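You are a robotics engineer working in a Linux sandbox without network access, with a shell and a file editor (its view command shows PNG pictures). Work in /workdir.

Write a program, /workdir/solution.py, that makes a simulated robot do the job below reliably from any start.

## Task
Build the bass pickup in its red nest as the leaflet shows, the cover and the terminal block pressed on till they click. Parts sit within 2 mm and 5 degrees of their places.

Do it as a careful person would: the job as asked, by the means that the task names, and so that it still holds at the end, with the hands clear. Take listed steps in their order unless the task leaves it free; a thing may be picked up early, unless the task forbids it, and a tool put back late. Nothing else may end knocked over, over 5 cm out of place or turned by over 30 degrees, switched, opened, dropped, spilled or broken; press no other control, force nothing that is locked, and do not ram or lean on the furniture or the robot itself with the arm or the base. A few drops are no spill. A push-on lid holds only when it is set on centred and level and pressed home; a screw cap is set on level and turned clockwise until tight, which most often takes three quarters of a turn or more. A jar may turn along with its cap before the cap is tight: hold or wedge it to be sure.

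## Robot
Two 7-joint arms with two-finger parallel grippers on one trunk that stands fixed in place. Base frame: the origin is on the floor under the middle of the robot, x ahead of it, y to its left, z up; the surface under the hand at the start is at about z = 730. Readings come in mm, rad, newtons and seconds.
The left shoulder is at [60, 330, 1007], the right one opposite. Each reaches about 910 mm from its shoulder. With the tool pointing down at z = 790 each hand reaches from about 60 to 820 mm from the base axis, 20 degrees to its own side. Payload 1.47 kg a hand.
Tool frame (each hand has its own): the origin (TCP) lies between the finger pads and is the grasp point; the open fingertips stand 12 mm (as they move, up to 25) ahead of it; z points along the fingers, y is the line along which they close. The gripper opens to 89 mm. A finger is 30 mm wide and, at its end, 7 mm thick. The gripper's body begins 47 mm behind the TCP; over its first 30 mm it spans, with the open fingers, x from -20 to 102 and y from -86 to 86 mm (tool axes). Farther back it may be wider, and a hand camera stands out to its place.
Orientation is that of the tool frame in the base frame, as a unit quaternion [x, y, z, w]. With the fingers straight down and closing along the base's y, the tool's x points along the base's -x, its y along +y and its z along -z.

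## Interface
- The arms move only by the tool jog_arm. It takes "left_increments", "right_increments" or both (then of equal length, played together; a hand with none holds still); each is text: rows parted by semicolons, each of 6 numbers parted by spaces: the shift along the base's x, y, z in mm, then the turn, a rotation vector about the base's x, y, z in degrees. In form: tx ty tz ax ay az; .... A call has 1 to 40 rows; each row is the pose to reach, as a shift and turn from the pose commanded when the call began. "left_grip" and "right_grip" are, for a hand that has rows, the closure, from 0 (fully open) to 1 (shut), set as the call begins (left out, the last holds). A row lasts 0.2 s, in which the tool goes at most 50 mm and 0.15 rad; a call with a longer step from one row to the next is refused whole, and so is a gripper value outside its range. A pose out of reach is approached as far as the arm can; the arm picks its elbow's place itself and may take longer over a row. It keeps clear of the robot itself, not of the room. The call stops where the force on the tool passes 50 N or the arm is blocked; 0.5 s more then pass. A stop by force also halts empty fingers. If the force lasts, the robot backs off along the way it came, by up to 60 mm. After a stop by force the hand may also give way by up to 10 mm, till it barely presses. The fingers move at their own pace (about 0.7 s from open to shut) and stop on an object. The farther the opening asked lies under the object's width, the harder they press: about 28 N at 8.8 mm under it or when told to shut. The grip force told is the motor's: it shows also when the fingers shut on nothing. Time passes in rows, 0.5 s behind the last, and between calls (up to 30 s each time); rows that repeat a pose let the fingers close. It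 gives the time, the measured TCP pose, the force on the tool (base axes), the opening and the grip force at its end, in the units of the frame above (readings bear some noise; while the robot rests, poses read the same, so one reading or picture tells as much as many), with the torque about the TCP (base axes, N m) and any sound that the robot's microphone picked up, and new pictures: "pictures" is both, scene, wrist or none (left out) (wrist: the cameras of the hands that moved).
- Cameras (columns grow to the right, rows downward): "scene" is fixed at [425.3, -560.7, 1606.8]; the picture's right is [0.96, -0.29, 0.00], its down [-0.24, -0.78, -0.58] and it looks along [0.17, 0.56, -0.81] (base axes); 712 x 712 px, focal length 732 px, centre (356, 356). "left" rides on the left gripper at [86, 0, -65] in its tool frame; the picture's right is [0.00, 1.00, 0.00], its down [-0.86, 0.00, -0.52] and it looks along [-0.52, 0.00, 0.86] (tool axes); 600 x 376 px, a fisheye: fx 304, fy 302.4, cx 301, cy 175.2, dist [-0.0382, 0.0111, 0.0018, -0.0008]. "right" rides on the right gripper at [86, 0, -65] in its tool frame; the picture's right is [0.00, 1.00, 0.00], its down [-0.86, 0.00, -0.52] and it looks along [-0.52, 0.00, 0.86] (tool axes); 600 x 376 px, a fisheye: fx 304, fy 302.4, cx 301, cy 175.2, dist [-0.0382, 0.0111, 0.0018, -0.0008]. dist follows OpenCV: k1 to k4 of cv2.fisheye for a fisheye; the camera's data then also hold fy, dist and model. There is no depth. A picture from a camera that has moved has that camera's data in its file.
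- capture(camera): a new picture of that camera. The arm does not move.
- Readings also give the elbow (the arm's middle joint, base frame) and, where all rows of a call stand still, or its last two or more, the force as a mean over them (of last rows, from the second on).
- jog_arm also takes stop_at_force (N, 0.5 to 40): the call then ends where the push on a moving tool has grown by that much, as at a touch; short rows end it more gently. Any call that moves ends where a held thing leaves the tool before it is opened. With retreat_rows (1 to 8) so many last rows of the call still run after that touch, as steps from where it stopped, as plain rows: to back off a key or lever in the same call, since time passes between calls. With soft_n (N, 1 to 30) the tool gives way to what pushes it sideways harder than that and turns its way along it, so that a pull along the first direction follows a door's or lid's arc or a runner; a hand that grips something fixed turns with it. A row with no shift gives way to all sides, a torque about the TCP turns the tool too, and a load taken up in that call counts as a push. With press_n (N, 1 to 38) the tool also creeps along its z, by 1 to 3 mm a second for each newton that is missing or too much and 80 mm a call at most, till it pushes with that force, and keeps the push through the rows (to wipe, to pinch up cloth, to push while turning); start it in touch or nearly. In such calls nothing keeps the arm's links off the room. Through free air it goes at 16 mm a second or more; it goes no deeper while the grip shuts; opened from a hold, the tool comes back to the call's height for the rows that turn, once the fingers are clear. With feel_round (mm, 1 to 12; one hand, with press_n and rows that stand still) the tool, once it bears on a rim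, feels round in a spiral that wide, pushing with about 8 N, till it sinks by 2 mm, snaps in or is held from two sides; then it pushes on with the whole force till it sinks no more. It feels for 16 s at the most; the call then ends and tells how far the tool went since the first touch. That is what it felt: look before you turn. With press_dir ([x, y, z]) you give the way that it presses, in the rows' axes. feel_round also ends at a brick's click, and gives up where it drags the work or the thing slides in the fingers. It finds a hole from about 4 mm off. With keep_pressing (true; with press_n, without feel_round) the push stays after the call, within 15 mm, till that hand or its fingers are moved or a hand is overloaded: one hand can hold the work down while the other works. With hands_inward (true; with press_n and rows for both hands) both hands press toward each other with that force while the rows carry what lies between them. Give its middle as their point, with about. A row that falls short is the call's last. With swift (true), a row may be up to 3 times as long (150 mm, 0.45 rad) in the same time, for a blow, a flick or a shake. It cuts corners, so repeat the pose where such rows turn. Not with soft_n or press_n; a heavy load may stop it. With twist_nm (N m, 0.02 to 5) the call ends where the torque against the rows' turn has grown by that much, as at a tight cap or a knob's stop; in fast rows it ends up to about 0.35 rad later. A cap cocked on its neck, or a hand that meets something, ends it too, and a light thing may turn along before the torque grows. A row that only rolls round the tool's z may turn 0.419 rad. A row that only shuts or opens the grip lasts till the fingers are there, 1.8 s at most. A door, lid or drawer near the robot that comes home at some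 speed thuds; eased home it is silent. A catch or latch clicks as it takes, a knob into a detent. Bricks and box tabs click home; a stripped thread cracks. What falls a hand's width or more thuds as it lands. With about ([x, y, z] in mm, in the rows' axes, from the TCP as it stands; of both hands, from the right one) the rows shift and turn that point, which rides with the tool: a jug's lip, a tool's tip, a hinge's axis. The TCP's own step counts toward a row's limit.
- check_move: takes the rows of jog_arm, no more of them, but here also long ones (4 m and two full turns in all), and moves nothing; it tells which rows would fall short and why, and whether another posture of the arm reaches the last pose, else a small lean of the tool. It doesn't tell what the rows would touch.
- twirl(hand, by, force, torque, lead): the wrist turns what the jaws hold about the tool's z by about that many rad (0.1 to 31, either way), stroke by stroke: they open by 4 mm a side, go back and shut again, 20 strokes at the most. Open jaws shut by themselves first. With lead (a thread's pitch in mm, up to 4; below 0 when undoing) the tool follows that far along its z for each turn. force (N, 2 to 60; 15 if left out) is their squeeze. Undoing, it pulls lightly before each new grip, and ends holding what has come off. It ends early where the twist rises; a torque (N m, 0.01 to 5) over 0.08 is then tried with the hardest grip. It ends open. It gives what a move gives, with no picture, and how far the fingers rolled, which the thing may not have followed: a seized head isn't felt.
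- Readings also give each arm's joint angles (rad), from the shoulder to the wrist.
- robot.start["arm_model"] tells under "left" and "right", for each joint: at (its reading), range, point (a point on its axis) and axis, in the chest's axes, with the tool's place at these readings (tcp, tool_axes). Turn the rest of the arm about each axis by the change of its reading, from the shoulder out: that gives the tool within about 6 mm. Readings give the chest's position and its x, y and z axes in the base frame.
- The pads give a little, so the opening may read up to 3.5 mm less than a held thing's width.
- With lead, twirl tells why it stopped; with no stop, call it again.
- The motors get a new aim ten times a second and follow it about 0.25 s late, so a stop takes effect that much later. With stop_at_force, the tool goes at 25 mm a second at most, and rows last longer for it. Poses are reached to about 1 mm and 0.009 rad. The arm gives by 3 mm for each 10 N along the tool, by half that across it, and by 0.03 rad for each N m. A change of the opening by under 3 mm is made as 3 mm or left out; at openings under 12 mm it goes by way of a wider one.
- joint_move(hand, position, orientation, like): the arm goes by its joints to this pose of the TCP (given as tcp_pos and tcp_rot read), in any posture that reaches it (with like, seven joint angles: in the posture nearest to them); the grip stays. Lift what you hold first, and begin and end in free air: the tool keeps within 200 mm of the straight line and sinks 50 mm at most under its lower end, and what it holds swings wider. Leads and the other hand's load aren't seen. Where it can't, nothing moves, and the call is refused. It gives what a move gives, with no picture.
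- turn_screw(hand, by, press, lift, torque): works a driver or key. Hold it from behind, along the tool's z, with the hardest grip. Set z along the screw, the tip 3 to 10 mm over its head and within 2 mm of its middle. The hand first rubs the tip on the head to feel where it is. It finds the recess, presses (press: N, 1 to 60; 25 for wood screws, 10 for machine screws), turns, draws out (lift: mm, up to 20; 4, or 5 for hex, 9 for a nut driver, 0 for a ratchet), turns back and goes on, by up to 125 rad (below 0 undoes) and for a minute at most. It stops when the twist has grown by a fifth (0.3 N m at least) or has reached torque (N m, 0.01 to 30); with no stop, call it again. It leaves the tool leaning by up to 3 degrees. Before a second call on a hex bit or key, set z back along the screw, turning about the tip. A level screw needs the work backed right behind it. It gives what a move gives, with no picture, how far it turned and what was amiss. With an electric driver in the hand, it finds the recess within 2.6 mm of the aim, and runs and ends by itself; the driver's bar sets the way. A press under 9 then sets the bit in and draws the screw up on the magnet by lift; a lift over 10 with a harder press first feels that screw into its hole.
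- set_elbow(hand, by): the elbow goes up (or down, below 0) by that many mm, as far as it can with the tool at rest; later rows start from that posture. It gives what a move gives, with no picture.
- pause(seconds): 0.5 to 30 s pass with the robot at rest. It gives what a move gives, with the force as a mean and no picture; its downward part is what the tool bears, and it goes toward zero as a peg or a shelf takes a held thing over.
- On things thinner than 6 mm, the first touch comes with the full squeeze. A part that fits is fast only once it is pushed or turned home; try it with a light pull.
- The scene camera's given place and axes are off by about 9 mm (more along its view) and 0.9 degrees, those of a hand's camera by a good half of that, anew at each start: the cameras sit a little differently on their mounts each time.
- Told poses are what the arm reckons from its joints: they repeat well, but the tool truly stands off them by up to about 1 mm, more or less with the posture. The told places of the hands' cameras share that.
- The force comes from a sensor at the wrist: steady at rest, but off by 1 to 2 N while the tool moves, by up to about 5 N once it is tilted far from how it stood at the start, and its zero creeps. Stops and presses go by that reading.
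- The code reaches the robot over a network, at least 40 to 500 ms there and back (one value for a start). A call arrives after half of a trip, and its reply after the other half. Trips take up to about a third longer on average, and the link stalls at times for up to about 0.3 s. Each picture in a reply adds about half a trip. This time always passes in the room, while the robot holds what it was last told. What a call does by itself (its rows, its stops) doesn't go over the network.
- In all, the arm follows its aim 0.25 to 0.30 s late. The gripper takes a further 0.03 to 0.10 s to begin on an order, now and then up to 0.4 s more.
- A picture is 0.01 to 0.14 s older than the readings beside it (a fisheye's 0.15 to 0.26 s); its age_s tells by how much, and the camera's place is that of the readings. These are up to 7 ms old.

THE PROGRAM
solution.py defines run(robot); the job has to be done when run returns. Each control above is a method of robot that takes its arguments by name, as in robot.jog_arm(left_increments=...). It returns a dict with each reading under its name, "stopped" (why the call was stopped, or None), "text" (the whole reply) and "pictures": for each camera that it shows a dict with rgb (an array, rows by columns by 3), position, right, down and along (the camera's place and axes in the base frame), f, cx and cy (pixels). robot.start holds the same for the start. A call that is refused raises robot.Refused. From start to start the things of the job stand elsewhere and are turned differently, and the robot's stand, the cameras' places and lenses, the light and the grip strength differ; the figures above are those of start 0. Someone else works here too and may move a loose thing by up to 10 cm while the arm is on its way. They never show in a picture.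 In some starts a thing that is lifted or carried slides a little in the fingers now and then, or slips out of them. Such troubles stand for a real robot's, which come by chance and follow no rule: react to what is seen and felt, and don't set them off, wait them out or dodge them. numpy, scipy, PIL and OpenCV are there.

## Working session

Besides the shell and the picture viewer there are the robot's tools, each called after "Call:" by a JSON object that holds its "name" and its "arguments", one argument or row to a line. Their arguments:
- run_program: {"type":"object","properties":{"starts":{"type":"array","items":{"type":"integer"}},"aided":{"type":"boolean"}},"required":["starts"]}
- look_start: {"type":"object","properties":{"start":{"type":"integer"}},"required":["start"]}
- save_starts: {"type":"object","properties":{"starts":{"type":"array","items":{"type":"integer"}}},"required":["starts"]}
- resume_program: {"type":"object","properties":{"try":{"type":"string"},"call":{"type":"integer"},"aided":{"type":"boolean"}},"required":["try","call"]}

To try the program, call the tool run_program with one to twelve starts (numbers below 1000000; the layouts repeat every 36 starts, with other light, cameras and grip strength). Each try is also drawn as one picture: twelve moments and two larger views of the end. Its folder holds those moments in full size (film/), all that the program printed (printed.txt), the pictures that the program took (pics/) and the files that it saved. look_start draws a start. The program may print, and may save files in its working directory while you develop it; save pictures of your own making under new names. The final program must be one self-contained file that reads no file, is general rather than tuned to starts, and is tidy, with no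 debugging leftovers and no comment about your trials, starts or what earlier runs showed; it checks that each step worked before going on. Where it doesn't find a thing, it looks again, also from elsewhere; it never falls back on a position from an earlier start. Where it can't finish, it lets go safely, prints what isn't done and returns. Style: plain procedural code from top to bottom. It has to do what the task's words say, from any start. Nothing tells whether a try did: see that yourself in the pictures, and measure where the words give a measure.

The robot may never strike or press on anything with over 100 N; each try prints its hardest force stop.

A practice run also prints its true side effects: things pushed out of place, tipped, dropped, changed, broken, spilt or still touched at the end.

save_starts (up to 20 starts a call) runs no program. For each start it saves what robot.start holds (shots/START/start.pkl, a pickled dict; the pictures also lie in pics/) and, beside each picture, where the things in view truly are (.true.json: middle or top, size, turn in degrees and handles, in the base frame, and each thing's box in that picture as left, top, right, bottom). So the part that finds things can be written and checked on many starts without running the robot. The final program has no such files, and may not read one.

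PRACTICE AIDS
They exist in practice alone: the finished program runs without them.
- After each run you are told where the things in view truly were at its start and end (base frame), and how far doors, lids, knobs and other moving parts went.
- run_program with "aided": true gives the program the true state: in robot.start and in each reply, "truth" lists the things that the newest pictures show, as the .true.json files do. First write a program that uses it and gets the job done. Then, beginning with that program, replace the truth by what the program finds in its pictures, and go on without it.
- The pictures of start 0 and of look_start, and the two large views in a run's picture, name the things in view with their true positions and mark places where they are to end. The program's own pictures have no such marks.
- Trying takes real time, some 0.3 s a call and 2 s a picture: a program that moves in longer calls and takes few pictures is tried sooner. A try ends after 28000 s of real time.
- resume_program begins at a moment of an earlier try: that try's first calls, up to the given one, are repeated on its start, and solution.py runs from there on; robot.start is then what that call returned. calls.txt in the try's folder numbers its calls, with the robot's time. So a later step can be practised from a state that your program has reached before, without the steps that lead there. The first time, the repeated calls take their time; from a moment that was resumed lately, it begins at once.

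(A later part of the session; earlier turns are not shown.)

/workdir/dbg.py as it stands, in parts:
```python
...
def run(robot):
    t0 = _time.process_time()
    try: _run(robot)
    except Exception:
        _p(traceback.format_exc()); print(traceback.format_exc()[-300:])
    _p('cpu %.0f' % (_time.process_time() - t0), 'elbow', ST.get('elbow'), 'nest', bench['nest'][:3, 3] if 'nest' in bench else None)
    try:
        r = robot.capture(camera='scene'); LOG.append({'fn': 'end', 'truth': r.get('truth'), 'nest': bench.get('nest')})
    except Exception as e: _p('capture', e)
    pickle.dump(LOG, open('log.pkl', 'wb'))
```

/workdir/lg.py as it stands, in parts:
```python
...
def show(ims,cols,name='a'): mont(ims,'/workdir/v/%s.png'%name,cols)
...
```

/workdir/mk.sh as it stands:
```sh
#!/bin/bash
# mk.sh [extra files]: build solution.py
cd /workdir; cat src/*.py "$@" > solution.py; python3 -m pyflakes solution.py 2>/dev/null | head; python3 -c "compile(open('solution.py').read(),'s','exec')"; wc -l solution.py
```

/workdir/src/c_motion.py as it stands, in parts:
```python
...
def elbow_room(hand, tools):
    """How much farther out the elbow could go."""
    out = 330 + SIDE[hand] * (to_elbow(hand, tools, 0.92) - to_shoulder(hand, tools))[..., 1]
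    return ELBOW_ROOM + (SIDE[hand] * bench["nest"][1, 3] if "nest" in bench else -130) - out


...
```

Call:
{"name": "run_program", "arguments": {
  "starts": [152,153,154,155,156,157,158,159,160,161,162,163],
  "aided": true
}}

```text
start 152: the program ran to its end; ended at 66 s after 19 calls; force stops 0; side effects: none; picture: runs/015_start152/film.png
truly, at the start (base frame, mm): pickup baseplate middle [441.0, 163.0, 747.0], turned -32.0 degrees; bar magnet middle [628.0, 265.0, 751.0], turned -90.0 degrees; maple spacer middle [618.0, 365.0, 751.0], turned -90.0 degrees; maple spacer middle [658.0, 365.0, 751.0], turned -90.0 degrees; black coil bobbin middle [519.0, 295.0, 746.0], turned 166.0 degrees; cream coil bobbin middle [774.0, 310.0, 746.0], turned -90.0 degrees; pole piece middle [679.0, -50.0, 751.0], turned 51.0 degrees; pole piece middle [530.0, 55.0, 751.0], turned 107.0 degrees; pole piece middle [720.0, -212.0, 751.0], turned 149.0 degrees; pole piece middle [464.0, -185.0, 735.0], turned -92.0 degrees; pole piece middle [622.0, -187.0, 751.0], turned -46.0 degrees; pole piece middle [761.0, 55.0, 751.0], turned -151.0 degrees; pole piece middle [731.0, 86.0, 751.0], turned 104.0 degrees; pole piece middle [753.0, -87.0, 751.0], turned 80.0 degrees; pickup cover middle [660.0, -297.0, 750.0], turned 161.0 degrees; terminal block middle [517.0, -112.0, 746.0], turned -23.0 degrees
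truly, at the end (base frame, mm): pickup baseplate middle [441.0, 163.0, 747.0], turned -32.0 degrees; bar magnet middle [628.0, 265.0, 751.0], turned -90.0 degrees; maple spacer middle [618.0, 365.0, 751.0], turned -90.0 degrees; maple spacer middle [658.0, 365.0, 751.0], turned -90.0 degrees; black coil bobbin middle [519.0, 295.0, 746.0], turned 166.0 degrees; cream coil bobbin middle [774.0, 310.0, 746.0], turned -90.0 degrees; pole piece middle [679.0, -50.0, 751.0], turned 51.0 degrees; pole piece middle [530.0, 55.0, 751.0], turned 107.0 degrees; pole piece middle [720.0, -212.0, 751.0], turned 149.0 degrees; pole piece middle [464.0, -185.0, 735.0], turned -92.0 degrees; pole piece middle [622.0, -187.0, 751.0], turned -46.0 degrees; pole piece middle [761.0, 55.0, 751.0], turned -151.0 degrees; pole piece middle [731.0, 86.0, 751.0], turned 104.0 degrees; pole piece middle [753.0, -87.0, 751.0], turned 80.0 degrees; pickup cover middle [660.0, -297.0, 750.0], turned 161.0 degrees; terminal block middle [517.0, -112.0, 746.0], turned -23.0 degrees
y", line 1662, in g
    r = f(*a, **k)
  File "solution.py", line 1440, in take
    touched = lower(hand, goal, 3, up=up)["stopped"]
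              ~~~~~^^^^^^^^^^^^^^^^^^^^^^
  File "solution.py", line 1666, in g
    s = show(r, *a, **k)
TypeError: <lambda>() got an unexpected keyword argument 'up'

start 153: the program ran to its end; ended at 70 s after 20 calls; force stops 0; side effects: none; picture: runs/015_start153/film.png
truly, at the start (base frame, mm): pickup baseplate middle [504.0, 167.0, 748.0], turned 13.0 degrees; bar magnet middle [677.0, 115.0, 751.0], turned -90.0 degrees; maple spacer middle [667.0, 215.0, 751.0], turned -90.0 degrees; maple spacer middle [707.0, 215.0, 751.0], turned -90.0 degrees; black coil bobbin middle [752.0, 86.0, 746.0], turned -175.0 degrees; cream coil bobbin middle [894.0, 194.0, 746.0], turned 37.0 degrees; pole piece middle [531.0, -28.0, 751.0], turned 168.0 degrees; pole piece middle [589.0, -5.0, 751.0], turned -47.0 degrees; pole piece middle [624.0, -109.0, 751.0], turned -24.0 degrees; pole piece middle [600.0, -213.0, 751.0], turned -128.0 degrees; pole piece middle [668.0, -193.0, 751.0], turned -53.0 degrees; pole piece middle [708.0, -187.0, 751.0], turned 50.0 degrees; pole piece middle [547.0, -130.0, 751.0], turned -158.0 degrees; pole piece middle [507.0, -219.0, 741.0], turned 5.0 degrees; pickup cover middle [719.0, -474.0, 750.0], turned 154.0 degrees; terminal block middle [604.0, -75.0, 746.0], turned -36.0 degrees
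truly, at the end (base frame, mm): pickup baseplate middle [504.0, 167.0, 748.0], turned 13.0 degrees; bar magnet middle [677.0, 115.0, 751.0], turned -90.0 degrees; maple spacer middle [667.0, 215.0, 751.0], turned -90.0 degrees; maple spacer middle [707.0, 215.0, 751.0], turned -90.0 degrees; black coil bobbin middle [752.0, 86.0, 746.0], turned -175.0 degrees; cream coil bobbin middle [894.0, 194.0, 746.0], turned 37.0 degrees; pole piece middle [531.0, -28.0, 751.0], turned 168.0 degrees; pole piece middle [589.0, -5.0, 751.0], turned -47.0 degrees; pole piece middle [624.0, -109.0, 751.0], turned -24.0 degrees; pole piece middle [600.0, -213.0, 751.0], turned -128.0 degrees; pole piece middle [668.0, -193.0, 751.0], turned -53.0 degrees; pole piece middle [708.0, -187.0, 751.0], turned 50.0 degrees; pole piece middle [547.0, -130.0, 751.0], turned -158.0 degrees; pole piece middle [507.0, -219.0, 741.0], turned 5.0 degrees; pickup cover middle [719.0, -474.0, 750.0], turned 154.0 degrees; terminal block middle [604.0, -75.0, 746.0], turned -36.0 degrees
y", line 1662, in g
    r = f(*a, **k)
  File "solution.py", line 1440, in take
    touched = lower(hand, goal, 3, up=up)["stopped"]
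              ~~~~~^^^^^^^^^^^^^^^^^^^^^^
  File "solution.py", line 1666, in g
    s = show(r, *a, **k)
TypeError: <lambda>() got an unexpected keyword argument 'up'

start 154: the program ran to its end; ended at 73 s after 19 calls; force stops 0; side effects: none; picture: runs/015_start154/film.png
truly, at the start (base frame, mm): pickup baseplate middle [510.0, 1.0, 750.0], turned -97.0 degrees; bar magnet middle [627.0, 165.0, 751.0], turned -90.0 degrees; maple spacer middle [617.0, 265.0, 751.0], turned -90.0 degrees; maple spacer middle [657.0, 265.0, 751.0], turned -90.0 degrees; black coil bobbin middle [764.0, 98.0, 746.0], turned -97.0 degrees; cream coil bobbin middle [779.0, 258.0, 746.0], turned -120.0 degrees; pole piece middle [719.0, -171.0, 751.0], turned -121.0 degrees; pole piece middle [666.0, -410.0, 751.0], turned -109.0 degrees; pole piece middle [726.0, 20.0, 751.0], turned -145.0 degrees; pole piece middle [743.0, -283.0, 751.0], turned 142.0 degrees; pole piece middle [583.0, 114.0, 751.0], turned -102.0 degrees; pole piece middle [660.0, -383.0, 751.0], turned 31.0 degrees; pole piece middle [623.0, -361.0, 751.0], turned -70.0 degrees; pole piece middle [562.0, -377.0, 751.0], turned 88.0 degrees; pickup cover middle [494.0, -217.0, 750.0], turned 16.0 degrees; terminal block middle [665.0, -190.0, 746.0], turned -178.0 degrees
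truly, at the end (base frame, mm): pickup baseplate middle [510.0, 1.0, 750.0], turned -97.0 degrees; bar magnet middle [627.0, 165.0, 751.0], turned -90.0 degrees; black coil bobbin middle [764.0, 98.0, 746.0], turned -97.0 degrees; cream coil bobbin middle [779.0, 258.0, 746.0], turned -120.0 degrees; pole piece middle [719.0, -171.0, 751.0], turned -121.0 degrees; pole piece middle [666.0, -410.0, 751.0], turned -109.0 degrees; pole piece middle [726.0, 20.0, 751.0], turned -145.0 degrees; pole piece middle [743.0, -283.0, 751.0], turned 142.0 degrees; pole piece middle [583.0, 114.0, 751.0], turned -102.0 degrees; pole piece middle [660.0, -383.0, 751.0], turned 31.0 degrees; pole piece middle [623.0, -361.0, 751.0], turned -70.0 degrees; pole piece middle [562.0, -377.0, 751.0], turned 88.0 degrees; pickup cover middle [494.0, -217.0, 750.0], turned 16.0 degrees; terminal block middle [665.0, -190.0, 746.0], turned -178.0 degrees; pickup nest middle [653.0, -25.0, 753.0], turned -90.0 degrees; teal job board middle [740.0, -25.0, 739.0], turned -90.0 degrees
y", line 1662, in g
    r = f(*a, **k)
  File "solution.py", line 1440, in take
    touched = lower(hand, goal, 3, up=up)["stopped"]
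              ~~~~~^^^^^^^^^^^^^^^^^^^^^^
  File "solution.py", line 1666, in g
    s = show(r, *a, **k)
TypeError: <lambda>() got an unexpected keyword argument 'up'

start 155: the program ran to its end; ended at 74 s after 19 calls; force stops 0; side effects: none; picture: runs/015_start155/film.png
truly, at the start (base frame, mm): pickup baseplate middle [559.0, 284.0, 755.0], turned -78.0 degrees; bar magnet middle [627.0, 165.0, 751.0], turned -90.0 degrees; maple spacer middle [617.0, 265.0, 751.0], turned -90.0 degrees; maple spacer middle [657.0, 265.0, 751.0], turned -90.0 degrees; black coil bobbin middle [445.0, 82.0, 742.0], turned 172.0 degrees; cream coil bobbin middle [812.0, 275.0, 746.0], turned -64.0 degrees; pole piece middle [442.0, -147.0, 741.0], turned -176.0 degrees; pole piece middle [759.0, -373.0, 751.0], turned -57.0 degrees; pole piece middle [464.0, -141.0, 741.0], turned -175.0 degrees; pole piece middle [588.0, -110.0, 751.0], turned -134.0 degrees; pole piece middle [563.0, -12.0, 751.0], turned -47.0 degrees; pole piece middle [690.0, -427.0, 751.0], turned -46.0 degrees; pole piece middle [741.0, -150.0, 751.0], turned 68.0 degrees; pole piece middle [608.0, -263.0, 751.0], turned -149.0 degrees; pickup cover middle [507.0, -297.0, 750.0], turned -166.0 degrees; terminal block middle [610.0, -395.0, 746.0], turned 79.0 degrees
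truly, at the end (base frame, mm): pickup baseplate middle [559.0, 284.0, 755.0], turned -78.0 degrees; bar magnet middle [627.0, 165.0, 751.0], turned -90.0 degrees; maple spacer middle [617.0, 265.0, 751.0], turned -90.0 degrees; maple spacer middle [657.0, 265.0, 751.0], turned -90.0 degrees; black coil bobbin middle [445.0, 82.0, 742.0], turned 172.0 degrees; cream coil bobbin middle [812.0, 275.0, 746.0], turned -64.0 degrees; pole piece middle [442.0, -147.0, 741.0], turned -176.0 degrees; pole piece middle [759.0, -373.0, 751.0], turned -57.0 degrees; pole piece middle [464.0, -141.0, 741.0], turned -175.0 degrees; pole piece middle [588.0, -110.0, 751.0], turned -134.0 degrees; pole piece middle [563.0, -12.0, 751.0], turned -47.0 degrees; pole piece middle [690.0, -427.0, 751.0], turned -46.0 degrees; pole piece middle [741.0, -150.0, 751.0], turned 68.0 degrees; pole piece middle [608.0, -263.0, 751.0], turned -149.0 degrees; pickup cover middle [507.0, -297.0, 750.0], turned -166.0 degrees; terminal block middle [610.0, -395.0, 746.0], turned 79.0 degrees
y", line 1662, in g
    r = f(*a, **k)
  File "solution.py", line 1440, in take
    touched = lower(hand, goal, 3, up=up)["stopped"]
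              ~~~~~^^^^^^^^^^^^^^^^^^^^^^
  File "solution.py", line 1666, in g
    s = show(r, *a, **k)
TypeError: <lambda>() got an unexpected keyword argument 'up'

start 156: the program ran to its end; ended at 79 s after 20 calls; force stops 0; side effects: none; picture: runs/015_start156/film.png
truly, at the start (base frame, mm): pickup baseplate middle [538.0, 104.0, 758.0], turned 20.0 degrees; bar magnet middle [627.0, 115.0, 751.0], turned -90.0 degrees; maple spacer middle [617.0, 215.0, 751.0], turned -90.0 degrees; maple spacer middle [657.0, 215.0, 751.0], turned -90.0 degrees; black coil bobbin middle [706.0, 257.0, 746.0], turned 63.0 degrees; cream coil bobbin middle [812.0, 219.0, 746.0], turned 87.0 degrees; pole piece middle [535.0, -159.0, 751.0], turned -43.0 degrees; pole piece middle [460.0, -337.0, 741.0], turned 179.0 degrees; pole piece middle [664.0, -373.0, 751.0], turned -54.0 degrees; pole piece middle [663.0, -244.0, 751.0], turned 59.0 degrees; pole piece middle [654.0, -198.0, 751.0], turned -18.0 degrees; pole piece middle [472.0, -153.0, 741.0], turned -136.0 degrees; pole piece middle [741.0, -2.0, 751.0], turned 10.0 degrees; pole piece middle [754.0, -386.0, 751.0], turned -84.0 degrees; pickup cover middle [566.0, -396.0, 750.0], turned -2.0 degrees; terminal block middle [730.0, 50.0, 746.0], turned 35.0 degrees
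truly, at the end (base frame, mm): pickup baseplate middle [538.0, 104.0, 758.0], turned 20.0 degrees; bar magnet middle [627.0, 115.0, 751.0], turned -90.0 degrees; maple spacer middle [617.0, 215.0, 751.0], turned -90.0 degrees; maple spacer middle [657.0, 215.0, 751.0], turned -90.0 degrees; black coil bobbin middle [706.0, 257.0, 746.0], turned 63.0 degrees; cream coil bobbin middle [812.0, 219.0, 746.0], turned 87.0 degrees; pole piece middle [535.0, -159.0, 751.0], turned -43.0 degrees; pole piece middle [460.0, -337.0, 741.0], turned 179.0 degrees; pole piece middle [664.0, -373.0, 751.0], turned -54.0 degrees; pole piece middle [663.0, -244.0, 751.0], turned 59.0 degrees; pole piece middle [654.0, -198.0, 751.0], turned -18.0 degrees; pole piece middle [472.0, -153.0, 741.0], turned -136.0 degrees; pole piece middle [741.0, -2.0, 751.0], turned 10.0 degrees; pole piece middle [754.0, -386.0, 751.0], turned -84.0 degrees; pickup cover middle [566.0, -396.0, 750.0], turned -2.0 degrees; terminal block middle [730.0, 50.0, 746.0], turned 35.0 degrees
y", line 1662, in g
    r = f(*a, **k)
  File "solution.py", line 1440, in take
    touched = lower(hand, goal, 3, up=up)["stopped"]
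              ~~~~~^^^^^^^^^^^^^^^^^^^^^^
  File "solution.py", line 1666, in g
    s = show(r, *a, **k)
TypeError: <lambda>() got an unexpected keyword argument 'up'

start 157: the program ran to its end; ended at 72 s after 20 calls; force stops 0; side effects: none; picture: runs/015_start157/film.png
truly, at the start (base frame, mm): pickup baseplate middle [617.0, 194.0, 750.0], turned -89.0 degrees; bar magnet middle [677.0, 65.0, 751.0], turned -90.0 degrees; maple spacer middle [667.0, 165.0, 751.0], turned -90.0 degrees; maple spacer middle [707.0, 165.0, 751.0], turned -90.0 degrees; black coil bobbin middle [811.0, 209.0, 746.0], turned 142.0 degrees; cream coil bobbin middle [823.0, 110.0, 746.0], turned -90.0 degrees; pole piece middle [546.0, -269.0, 751.0], turned -108.0 degrees; pole piece middle [771.0, -390.0, 751.0], turned -14.0 degrees; pole piece middle [705.0, -270.0, 751.0], turned -92.0 degrees; pole piece middle [635.0, -198.0, 751.0], turned 111.0 degrees; pole piece middle [620.0, -25.0, 751.0], turned 30.0 degrees; pole piece middle [703.0, -355.0, 751.0], turned -34.0 degrees; pole piece middle [650.0, -277.0, 751.0], turned 23.0 degrees; pole piece middle [778.0, -295.0, 751.0], turned -140.0 degrees; pickup cover middle [525.0, -98.0, 749.0], turned -153.0 degrees; terminal block middle [781.0, -462.0, 746.0], turned 76.0 degrees
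truly, at the end (base frame, mm): pickup baseplate middle [617.0, 194.0, 750.0], turned -89.0 degrees; bar magnet middle [677.0, 65.0, 751.0], turned -90.0 degrees; maple spacer middle [667.0, 165.0, 751.0], turned -90.0 degrees; maple spacer middle [707.0, 165.0, 751.0], turned -90.0 degrees; black coil bobbin middle [811.0, 209.0, 746.0], turned 142.0 degrees; cream coil bobbin middle [823.0, 110.0, 746.0], turned -90.0 degrees; pole piece middle [546.0, -269.0, 751.0], turned -108.0 degrees; pole piece middle [771.0, -390.0, 751.0], turned -14.0 degrees; pole piece middle [705.0, -270.0, 751.0], turned -92.0 degrees; pole piece middle [635.0, -198.0, 751.0], turned 111.0 degrees; pole piece middle [620.0, -25.0, 751.0], turned 30.0 degrees; pole piece middle [703.0, -355.0, 751.0], turned -34.0 degrees; pole piece middle [650.0, -277.0, 751.0], turned 23.0 degrees; pole piece middle [778.0, -295.0, 751.0], turned -140.0 degrees; pickup cover middle [525.0, -98.0, 749.0], turned -153.0 degrees; terminal block middle [781.0, -462.0, 746.0], turned 76.0 degrees
y", line 1662, in g
    r = f(*a, **k)
  File "solution.py", line 1440, in take
    touched = lower(hand, goal, 3, up=up)["stopped"]
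              ~~~~~^^^^^^^^^^^^^^^^^^^^^^
  File "solution.py", line 1666, in g
    s = show(r, *a, **k)
TypeError: <lambda>() got an unexpected keyword argument 'up'

start 158: the program ran to its end; ended at 69 s after 19 calls; force stops 0; side effects: none; picture: runs/015_start158/film.png
truly, at the start (base frame, mm): pickup baseplate middle [489.0, 156.0, 750.0], turned -123.0 degrees; bar magnet middle [628.0, 265.0, 751.0], turned -90.0 degrees; maple spacer middle [618.0, 365.0, 751.0], turned -90.0 degrees; maple spacer middle [658.0, 365.0, 751.0], turned -90.0 degrees; black coil bobbin middle [505.0, 284.0, 746.0], turned -4.0 degrees; cream coil bobbin middle [809.0, 403.0, 746.0], turned 6.0 degrees; pole piece middle [721.0, -302.0, 751.0], turned -88.0 degrees; pole piece middle [577.0, 50.0, 751.0], turned 128.0 degrees; pole piece middle [694.0, -300.0, 751.0], turned -40.0 degrees; pole piece middle [519.0, 33.0, 751.0], turned -15.0 degrees; pole piece middle [694.0, 183.0, 751.0], turned -90.0 degrees; pole piece middle [483.0, -20.0, 751.0], turned -144.0 degrees; pole piece middle [572.0, 82.0, 751.0], turned -30.0 degrees; pole piece middle [521.0, -259.0, 751.0], turned -54.0 degrees; pickup cover middle [602.0, -298.0, 750.0], turned -130.0 degrees; terminal block middle [745.0, -80.0, 746.0], turned -33.0 degrees
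truly, at the end (base frame, mm): pickup baseplate middle [489.0, 156.0, 750.0], turned -123.0 degrees; bar magnet middle [628.0, 265.0, 751.0], turned -90.0 degrees; maple spacer middle [618.0, 365.0, 751.0], turned -90.0 degrees; maple spacer middle [658.0, 365.0, 751.0], turned -90.0 degrees; black coil bobbin middle [505.0, 284.0, 746.0], turned -4.0 degrees; cream coil bobbin middle [809.0, 403.0, 746.0], turned 6.0 degrees; pole piece middle [721.0, -302.0, 751.0], turned -88.0 degrees; pole piece middle [577.0, 50.0, 751.0], turned 128.0 degrees; pole piece middle [694.0, -300.0, 751.0], turned -40.0 degrees; pole piece middle [519.0, 33.0, 751.0], turned -15.0 degrees; pole piece middle [694.0, 183.0, 751.0], turned -90.0 degrees; pole piece middle [483.0, -20.0, 751.0], turned -144.0 degrees; pole piece middle [572.0, 82.0, 751.0], turned -30.0 degrees; pole piece middle [521.0, -259.0, 751.0], turned -54.0 degrees; pickup cover middle [602.0, -298.0, 750.0], turned -130.0 degrees; terminal block middle [745.0, -80.0, 746.0], turned -33.0 degrees
y", line 1662, in g
    r = f(*a, **k)
  File "solution.py", line 1440, in take
    touched = lower(hand, goal, 3, up=up)["stopped"]
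              ~~~~~^^^^^^^^^^^^^^^^^^^^^^
  File "solution.py", line 1666, in g
    s = show(r, *a, **k)
TypeError: <lambda>() got an unexpected keyword argument 'up'

start 159: the program ran to its end; ended at 65 s after 19 calls; force stops 0; side effects: none; picture: runs/015_start159/film.png
truly, at the start (base frame, mm): pickup baseplate middle [596.0, 386.0, 755.0], turned 118.0 degrees; bar magnet middle [678.0, 265.0, 751.0], turned -90.0 degrees; maple spacer middle [668.0, 365.0, 751.0], turned -90.0 degrees; maple spacer middle [708.0, 365.0, 751.0], turned -90.0 degrees; black coil bobbin middle [519.0, 224.0, 744.0], turned 77.0 degrees; cream coil bobbin middle [845.0, 390.0, 746.0], turned -6.0 degrees; pole piece middle [591.0, 13.0, 751.0], turned -60.0 degrees; pole piece middle [743.0, -286.0, 751.0], turned -150.0 degrees; pole piece middle [512.0, -87.0, 741.0], turned 159.0 degrees; pole piece middle [599.0, -99.0, 751.0], turned 32.0 degrees; pole piece middle [698.0, -78.0, 751.0], turned 115.0 degrees; pole piece middle [608.0, 56.0, 751.0], turned -112.0 degrees; pole piece middle [552.0, -16.0, 751.0], turned -52.0 degrees; pole piece middle [763.0, -77.0, 751.0], turned -136.0 degrees; pickup cover middle [606.0, -201.0, 750.0], turned 93.0 degrees; terminal block middle [798.0, -44.0, 746.0], turned 142.0 degrees
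truly, at the end (base frame, mm): pickup baseplate middle [596.0, 386.0, 755.0], turned 118.0 degrees; bar magnet middle [678.0, 265.0, 751.0], turned -90.0 degrees; maple spacer middle [668.0, 365.0, 751.0], turned -90.0 degrees; maple spacer middle [708.0, 365.0, 751.0], turned -90.0 degrees; black coil bobbin middle [519.0, 224.0, 744.0], turned 77.0 degrees; cream coil bobbin middle [845.0, 390.0, 746.0], turned -6.0 degrees; pole piece middle [591.0, 13.0, 751.0], turned -60.0 degrees; pole piece middle [743.0, -286.0, 751.0], turned -150.0 degrees; pole piece middle [512.0, -87.0, 741.0], turned 159.0 degrees; pole piece middle [599.0, -99.0, 751.0], turned 32.0 degrees; pole piece middle [698.0, -78.0, 751.0], turned 115.0 degrees; pole piece middle [608.0, 56.0, 751.0], turned -112.0 degrees; pole piece middle [552.0, -16.0, 751.0], turned -52.0 degrees; pole piece middle [763.0, -77.0, 751.0], turned -136.0 degrees; pickup cover middle [606.0, -201.0, 750.0], turned 93.0 degrees; terminal block middle [798.0, -44.0, 746.0], turned 142.0 degrees
y", line 1662, in g
    r = f(*a, **k)
  File "solution.py", line 1440, in take
    touched = lower(hand, goal, 3, up=up)["stopped"]
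              ~~~~~^^^^^^^^^^^^^^^^^^^^^^
  File "solution.py", line 1666, in g
    s = show(r, *a, **k)
TypeError: <lambda>() got an unexpected keyword argument 'up'

start 160: the program ran to its end; ended at 75 s after 20 calls; force stops 0; side effects: none; picture: runs/015_start160/film.png
truly, at the start (base frame, mm): pickup baseplate middle [514.0, -89.0, 748.0], turned 46.0 degrees; bar magnet middle [678.0, 65.0, 751.0], turned -90.0 degrees; maple spacer middle [668.0, 165.0, 751.0], turned -90.0 degrees; maple spacer middle [708.0, 165.0, 751.0], turned -90.0 degrees; black coil bobbin middle [576.0, 75.0, 746.0], turned -146.0 degrees; cream coil bobbin middle [824.0, 110.0, 746.0], turned -90.0 degrees; pole piece middle [603.0, -170.0, 751.0], turned 32.0 degrees; pole piece middle [503.0, -350.0, 741.0], turned 24.0 degrees; pole piece middle [684.0, -467.0, 751.0], turned -26.0 degrees; pole piece middle [537.0, -357.0, 751.0], turned 44.0 degrees; pole piece middle [638.0, -341.0, 751.0], turned 174.0 degrees; pole piece middle [770.0, -241.0, 751.0], turned -157.0 degrees; pole piece middle [715.0, -428.0, 751.0], turned 41.0 degrees; pole piece middle [623.0, -124.0, 751.0], turned -2.0 degrees; pickup cover middle [505.0, -234.0, 747.0], turned 41.0 degrees; terminal block middle [596.0, -353.0, 746.0], turned 46.0 degrees
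truly, at the end (base frame, mm): pickup baseplate middle [514.0, -89.0, 748.0], turned 46.0 degrees; bar magnet middle [678.0, 65.0, 751.0], turned -90.0 degrees; maple spacer middle [668.0, 165.0, 751.0], turned -90.0 degrees; maple spacer middle [708.0, 165.0, 751.0], turned -90.0 degrees; black coil bobbin middle [576.0, 75.0, 746.0], turned -146.0 degrees; cream coil bobbin middle [824.0, 110.0, 746.0], turned -90.0 degrees; pole piece middle [603.0, -170.0, 751.0], turned 32.0 degrees; pole piece middle [503.0, -350.0, 741.0], turned 24.0 degrees; pole piece middle [684.0, -467.0, 751.0], turned -26.0 degrees; pole piece middle [537.0, -357.0, 751.0], turned 44.0 degrees; pole piece middle [638.0, -341.0, 751.0], turned 174.0 degrees; pole piece middle [770.0, -241.0, 751.0], turned -157.0 degrees; pole piece middle [715.0, -428.0, 751.0], turned 41.0 degrees; pole piece middle [623.0, -124.0, 751.0], turned -2.0 degrees; pickup cover middle [505.0, -234.0, 747.0], turned 41.0 degrees; terminal block middle [596.0, -353.0, 746.0], turned 46.0 degrees
y", line 1662, in g
    r = f(*a, **k)
  File "solution.py", line 1440, in take
    touched = lower(hand, goal, 3, up=up)["stopped"]
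              ~~~~~^^^^^^^^^^^^^^^^^^^^^^
  File "solution.py", line 1666, in g
    s = show(r, *a, **k)
TypeError: <lambda>() got an unexpected keyword argument 'up'

start 161: the program ran to its end; ended at 68 s after 19 calls; force stops 0; side effects: none; picture: runs/015_start161/film.png
truly, at the start (base frame, mm): pickup baseplate middle [493.0, -12.0, 746.0], turned -113.0 degrees; bar magnet middle [677.0, 265.0, 751.0], turned -90.0 degrees; maple spacer middle [667.0, 365.0, 751.0], turned -90.0 degrees; maple spacer middle [707.0, 365.0, 751.0], turned -90.0 degrees; black coil bobbin middle [800.0, 203.0, 746.0], turned -113.0 degrees; cream coil bobbin middle [909.0, 336.0, 746.0], turned -154.0 degrees; pole piece middle [623.0, -63.0, 751.0], turned 116.0 degrees; pole piece middle [652.0, -177.0, 751.0], turned -161.0 degrees; pole piece middle [716.0, -286.0, 751.0], turned -28.0 degrees; pole piece middle [724.0, -207.0, 751.0], turned -52.0 degrees; pole piece middle [617.0, -18.0, 751.0], turned -4.0 degrees; pole piece middle [753.0, -259.0, 751.0], turned -96.0 degrees; pole piece middle [608.0, 59.0, 751.0], turned 129.0 degrees; pole piece middle [584.0, -257.0, 751.0], turned 66.0 degrees; pickup cover middle [579.0, 145.0, 750.0], turned -130.0 degrees; terminal block middle [788.0, 34.0, 746.0], turned -111.0 degrees
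truly, at the end (base frame, mm): pickup baseplate middle [493.0, -12.0, 746.0], turned -113.0 degrees; bar magnet middle [677.0, 265.0, 751.0], turned -90.0 degrees; maple spacer middle [707.0, 365.0, 751.0], turned -90.0 degrees; black coil bobbin middle [800.0, 203.0, 746.0], turned -113.0 degrees; cream coil bobbin middle [909.0, 336.0, 746.0], turned -154.0 degrees; pole piece middle [623.0, -63.0, 751.0], turned 116.0 degrees; pole piece middle [652.0, -177.0, 751.0], turned -161.0 degrees; pole piece middle [716.0, -286.0, 751.0], turned -28.0 degrees; pole piece middle [724.0, -207.0, 751.0], turned -52.0 degrees; pole piece middle [617.0, -18.0, 751.0], turned -4.0 degrees; pole piece middle [753.0, -259.0, 751.0], turned -96.0 degrees; pole piece middle [608.0, 59.0, 751.0], turned 129.0 degrees; pole piece middle [584.0, -257.0, 751.0], turned 66.0 degrees; pickup cover middle [579.0, 145.0, 750.0], turned -130.0 degrees; terminal block middle [788.0, 34.0, 746.0], turned -111.0 degrees; pickup nest middle [702.0, 75.0, 753.0], turned -90.0 degrees
y", line 1662, in g
    r = f(*a, **k)
  File "solution.py", line 1440, in take
    touched = lower(hand, goal, 3, up=up)["stopped"]
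              ~~~~~^^^^^^^^^^^^^^^^^^^^^^
  File "solution.py", line 1666, in g
    s = show(r, *a, **k)
TypeError: <lambda>() got an unexpected keyword argument 'up'

start 162: the program ran to its end; ended at 87 s after 24 calls; force stops 0; side effects: none; picture: runs/015_start162/film.png
truly, at the start (base frame, mm): pickup baseplate middle [508.0, -61.0, 748.0], turned 62.0 degrees; bar magnet middle [677.0, 215.0, 751.0], turned -90.0 degrees; maple spacer middle [667.0, 315.0, 751.0], turned -90.0 degrees; maple spacer middle [707.0, 315.0, 751.0], turned -90.0 degrees; black coil bobbin middle [806.0, 106.0, 746.0], turned 77.0 degrees; cream coil bobbin middle [839.0, 346.0, 746.0], turned 118.0 degrees; pole piece middle [611.0, 3.0, 751.0], turned -78.0 degrees; pole piece middle [696.0, -91.0, 751.0], turned 126.0 degrees; pole piece middle [749.0, -340.0, 751.0], turned 178.0 degrees; pole piece middle [604.0, -112.0, 751.0], turned -179.0 degrees; pole piece middle [703.0, -327.0, 751.0], turned -79.0 degrees; pole piece middle [769.0, -139.0, 751.0], turned -73.0 degrees; pole piece middle [516.0, -242.0, 735.0], turned -87.0 degrees; pole piece middle [723.0, -221.0, 751.0], turned -77.0 degrees; pickup cover middle [619.0, -235.0, 750.0], turned 94.0 degrees; terminal block middle [746.0, -103.0, 746.0], turned 34.0 degrees
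truly, at the end (base frame, mm): pickup baseplate middle [459.0, 10.0, 740.0], turned 17.0 degrees; pole piece middle [611.0, 3.0, 751.0], turned -78.0 degrees; pole piece middle [696.0, -91.0, 751.0], turned 126.0 degrees; pole piece middle [749.0, -340.0, 751.0], turned 178.0 degrees; pole piece middle [604.0, -112.0, 751.0], turned -179.0 degrees; pole piece middle [703.0, -327.0, 751.0], turned -79.0 degrees; pole piece middle [769.0, -139.0, 751.0], turned -73.0 degrees; pole piece middle [516.0, -242.0, 735.0], turned -87.0 degrees; pole piece middle [723.0, -221.0, 751.0], turned -77.0 degrees; pickup cover middle [619.0, -235.0, 750.0], turned 94.0 degrees; terminal block middle [746.0, -103.0, 746.0], turned 34.0 degrees; pickup nest middle [702.0, 25.0, 753.0], turned -90.0 degrees; teal job board middle [790.0, 25.0, 739.0], turned -90.0 degrees
y", line 1662, in g
    r = f(*a, **k)
  File "solution.py", line 1440, in take
    touched = lower(hand, goal, 3, up=up)["stopped"]
              ~~~~~^^^^^^^^^^^^^^^^^^^^^^
  File "solution.py", line 1666, in g
    s = show(r, *a, **k)
TypeError: <lambda>() got an unexpected keyword argument 'up'

start 163: the program ran to its end; ended at 66 s after 19 calls; force stops 0; side effects: none; picture: runs/015_start163/film.png
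truly, at the start (base frame, mm): pickup baseplate middle [510.0, 176.0, 750.0], turned 1.0 degrees; bar magnet middle [628.0, 265.0, 751.0], turned -90.0 degrees; maple spacer middle [618.0, 365.0, 751.0], turned -90.0 degrees; maple spacer middle [658.0, 365.0, 751.0], turned -90.0 degrees; black coil bobbin middle [670.0, 202.0, 746.0], turned 170.0 degrees; cream coil bobbin middle [790.0, 380.0, 746.0], turned -56.0 degrees; pole piece middle [671.0, -278.0, 751.0], turned -93.0 degrees; pole piece middle [736.0, -228.0, 751.0], turned 92.0 degrees; pole piece middle [615.0, -35.0, 751.0], turned 54.0 degrees; pole piece middle [758.0, -166.0, 751.0], turned 29.0 degrees; pole piece middle [724.0, -136.0, 751.0], turned 96.0 degrees; pole piece middle [543.0, 90.0, 751.0], turned -117.0 degrees; pole piece middle [509.0, 17.0, 751.0], turned 94.0 degrees; pole piece middle [462.0, -23.0, 741.0], turned -178.0 degrees; pickup cover middle [563.0, -226.0, 750.0], turned 100.0 degrees; terminal block middle [503.0, -52.0, 746.0], turned -38.0 degrees
truly, at the end (base frame, mm): pickup baseplate middle [510.0, 176.0, 750.0], turned 1.0 degrees; bar magnet middle [628.0, 265.0, 751.0], turned -90.0 degrees; maple spacer middle [618.0, 365.0, 751.0], turned -90.0 degrees; maple spacer middle [658.0, 365.0, 751.0], turned -90.0 degrees; black coil bobbin middle [670.0, 202.0, 746.0], turned 170.0 degrees; cream coil bobbin middle [790.0, 380.0, 746.0], turned -56.0 degrees; pole piece middle [671.0, -278.0, 751.0], turned -93.0 degrees; pole piece middle [736.0, -228.0, 751.0], turned 92.0 degrees; pole piece middle [615.0, -35.0, 751.0], turned 54.0 degrees; pole piece middle [758.0, -166.0, 751.0], turned 29.0 degrees; pole piece middle [724.0, -136.0, 751.0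], turned 96.0 degrees; pole piece middle [543.0, 90.0, 751.0], turned -117.0 degrees; pole piece middle [509.0, 17.0, 751.0], turned 94.0 degrees; pole piece middle [462.0, -23.0, 741.0], turned -178.0 degrees; pickup cover middle [563.0, -226.0, 750.0], turned 100.0 degrees; terminal block middle [503.0, -52.0, 746.0], turned -38.0 degrees
y", line 1662, in g
    r = f(*a, **k)
  File "solution.py", line 1440, in take
    touched = lower(hand, goal, 3, up=up)["stopped"]
              ~~~~~^^^^^^^^^^^^^^^^^^^^^^
  File "solution.py", line 1666, in g
    s = show(r, *a, **k)
TypeError: <lambda>() got an unexpected keyword argument 'up'
```

```bash
cd /workdir && python3 - <<'EOF'
s=open('dbg.py').read()
s=s.replace("""            s = show(r, *a, **k)
""","""            try: s = show(r, *a, **({} if fn != 'judge' else k))
            except Exception as e: s = 'show failed %r' % e
""")
s=s.replace("print(traceback.format_exc()[-300:])","print('CRASH', traceback.format_exc()[-80:])")
open('dbg.py','w').write(s)
EOF
./mk.sh dbg.py; cat runs/015_start162/log.txt | cut -c1-200 | head -40; grep -h "cpu" runs/015_*/log.txt; grep -h blocked runs/015_*/log.txt
```

```text
1708 solution.py
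  35.4 c11 calibrate right [703.45  22.65 762.43  -0.    -0.   -90.12] 0.71 [ -4.49   4.48 -11.57   0.26  -0.08  -0.02]
  49.0 c14 calibrate left [702.15  23.45 761.13   0.     0.   -89.89] 0.71 [-0.72  0.26 -1.03  0.65  0.29 -0.61]
  49.0 c14 map_parts baseplate:[509 -62 739] block:[ 746 -104  744]L cream:[839 345 745] cover:[ 619 -234  750] magnet:[678 216 750] spacer:[668 315 750],[708 314 750] black:[807 106 745] pole:[696 -9
  59.1 c15 examine baseplate #15 [459.44  10.41 732.2 ] d[-49.7   72.04  -7.17] lean 0
  76.7 c19 judge baseplate [459.    10.05 731.93  -0.09   0.06  16.91] 1.26
  76.7 c19 search_near baseplate True [459.    10.05 731.93  -0.09   0.06  16.91]
  81.0 c20 examine baseplate #20 [459.61  10.38 733.45] d[0.61 0.32 1.52] lean 1
  86.5 c23 Traceback (most recent call last):
  File "solution.py", line 1700, in run
    try: _run(robot)
         ~~~~^^^^^^^
  File "solution.py", line 1625, in run
    if not install(name):
           ~~~~~~~^^^^^^
  File "solution.py", line 1662, in g
    r = f(*a, **k)
  File "solution.py", line 1602, in install
    held = take(kind, pose, move)
  File "solution.py", line 1662, in g
    r = f(*a, **k)
  File "solution.py", line 1440, in take
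    touched = lower(hand, goal, 3, up=up)["stopped"]
              ~~~~~^^^^^^^^^^^^^^^^^^^^^^
  File "solution.py", line 1666, in g
    s = show(r, *a, **k)
TypeError: <lambda>() got an unexpected keyword argument 'up'

  86.5 c23 cpu 10 elbow (618.2, 17) nest [702.8   23.05 761.78]
  65.8 c18 cpu 9 elbow (559.0, 7) nest [653.22  72.74 761.31]
  70.0 c19 cpu 9 elbow (590.8, 15) nest [703.53 -76.65 761.37]
  72.2 c18 cpu 8 elbow (559.1, 6) nest [652.83 -27.57 762.15]
  73.1 c18 cpu 8 elbow (571.1, 17) nest [653.05 -27.16 761.72]
  77.8 c19 cpu 9 elbow (589.9, 15) nest [652.16 -77.06 761.65]
  72.0 c19 cpu 9 elbow (557.9, 6) nest [ 702.44 -126.76  761.48]
  68.2 c18 cpu 9 elbow (558.0, 7) nest [652.12  73.5  762.08]
  64.7 c18 cpu 9 elbow (583.9, 18) nest [702.94  73.13 761.55]
  74.8 c19 cpu 8 elbow (559.0, 6) nest [ 702.87 -127.86  761.6 ]
  67.3 c18 cpu 9 elbow (558.0, 7) nest [701.93  73.73 761.25]
  86.5 c23 cpu 10 elbow (618.2, 17) nest [702.8   23.05 761.78]
  65.8 c18 cpu 9 elbow (559.0, 8) nest [652.65  73.56 761.29]
```

```bash
cd /workdir && sed -i 's/if "nest" in bench else -130) - out/if "nest" in bench else -145) - out/' src/c_motion.py && ./mk.sh dbg.py
```

```text
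1708 solution.py
```

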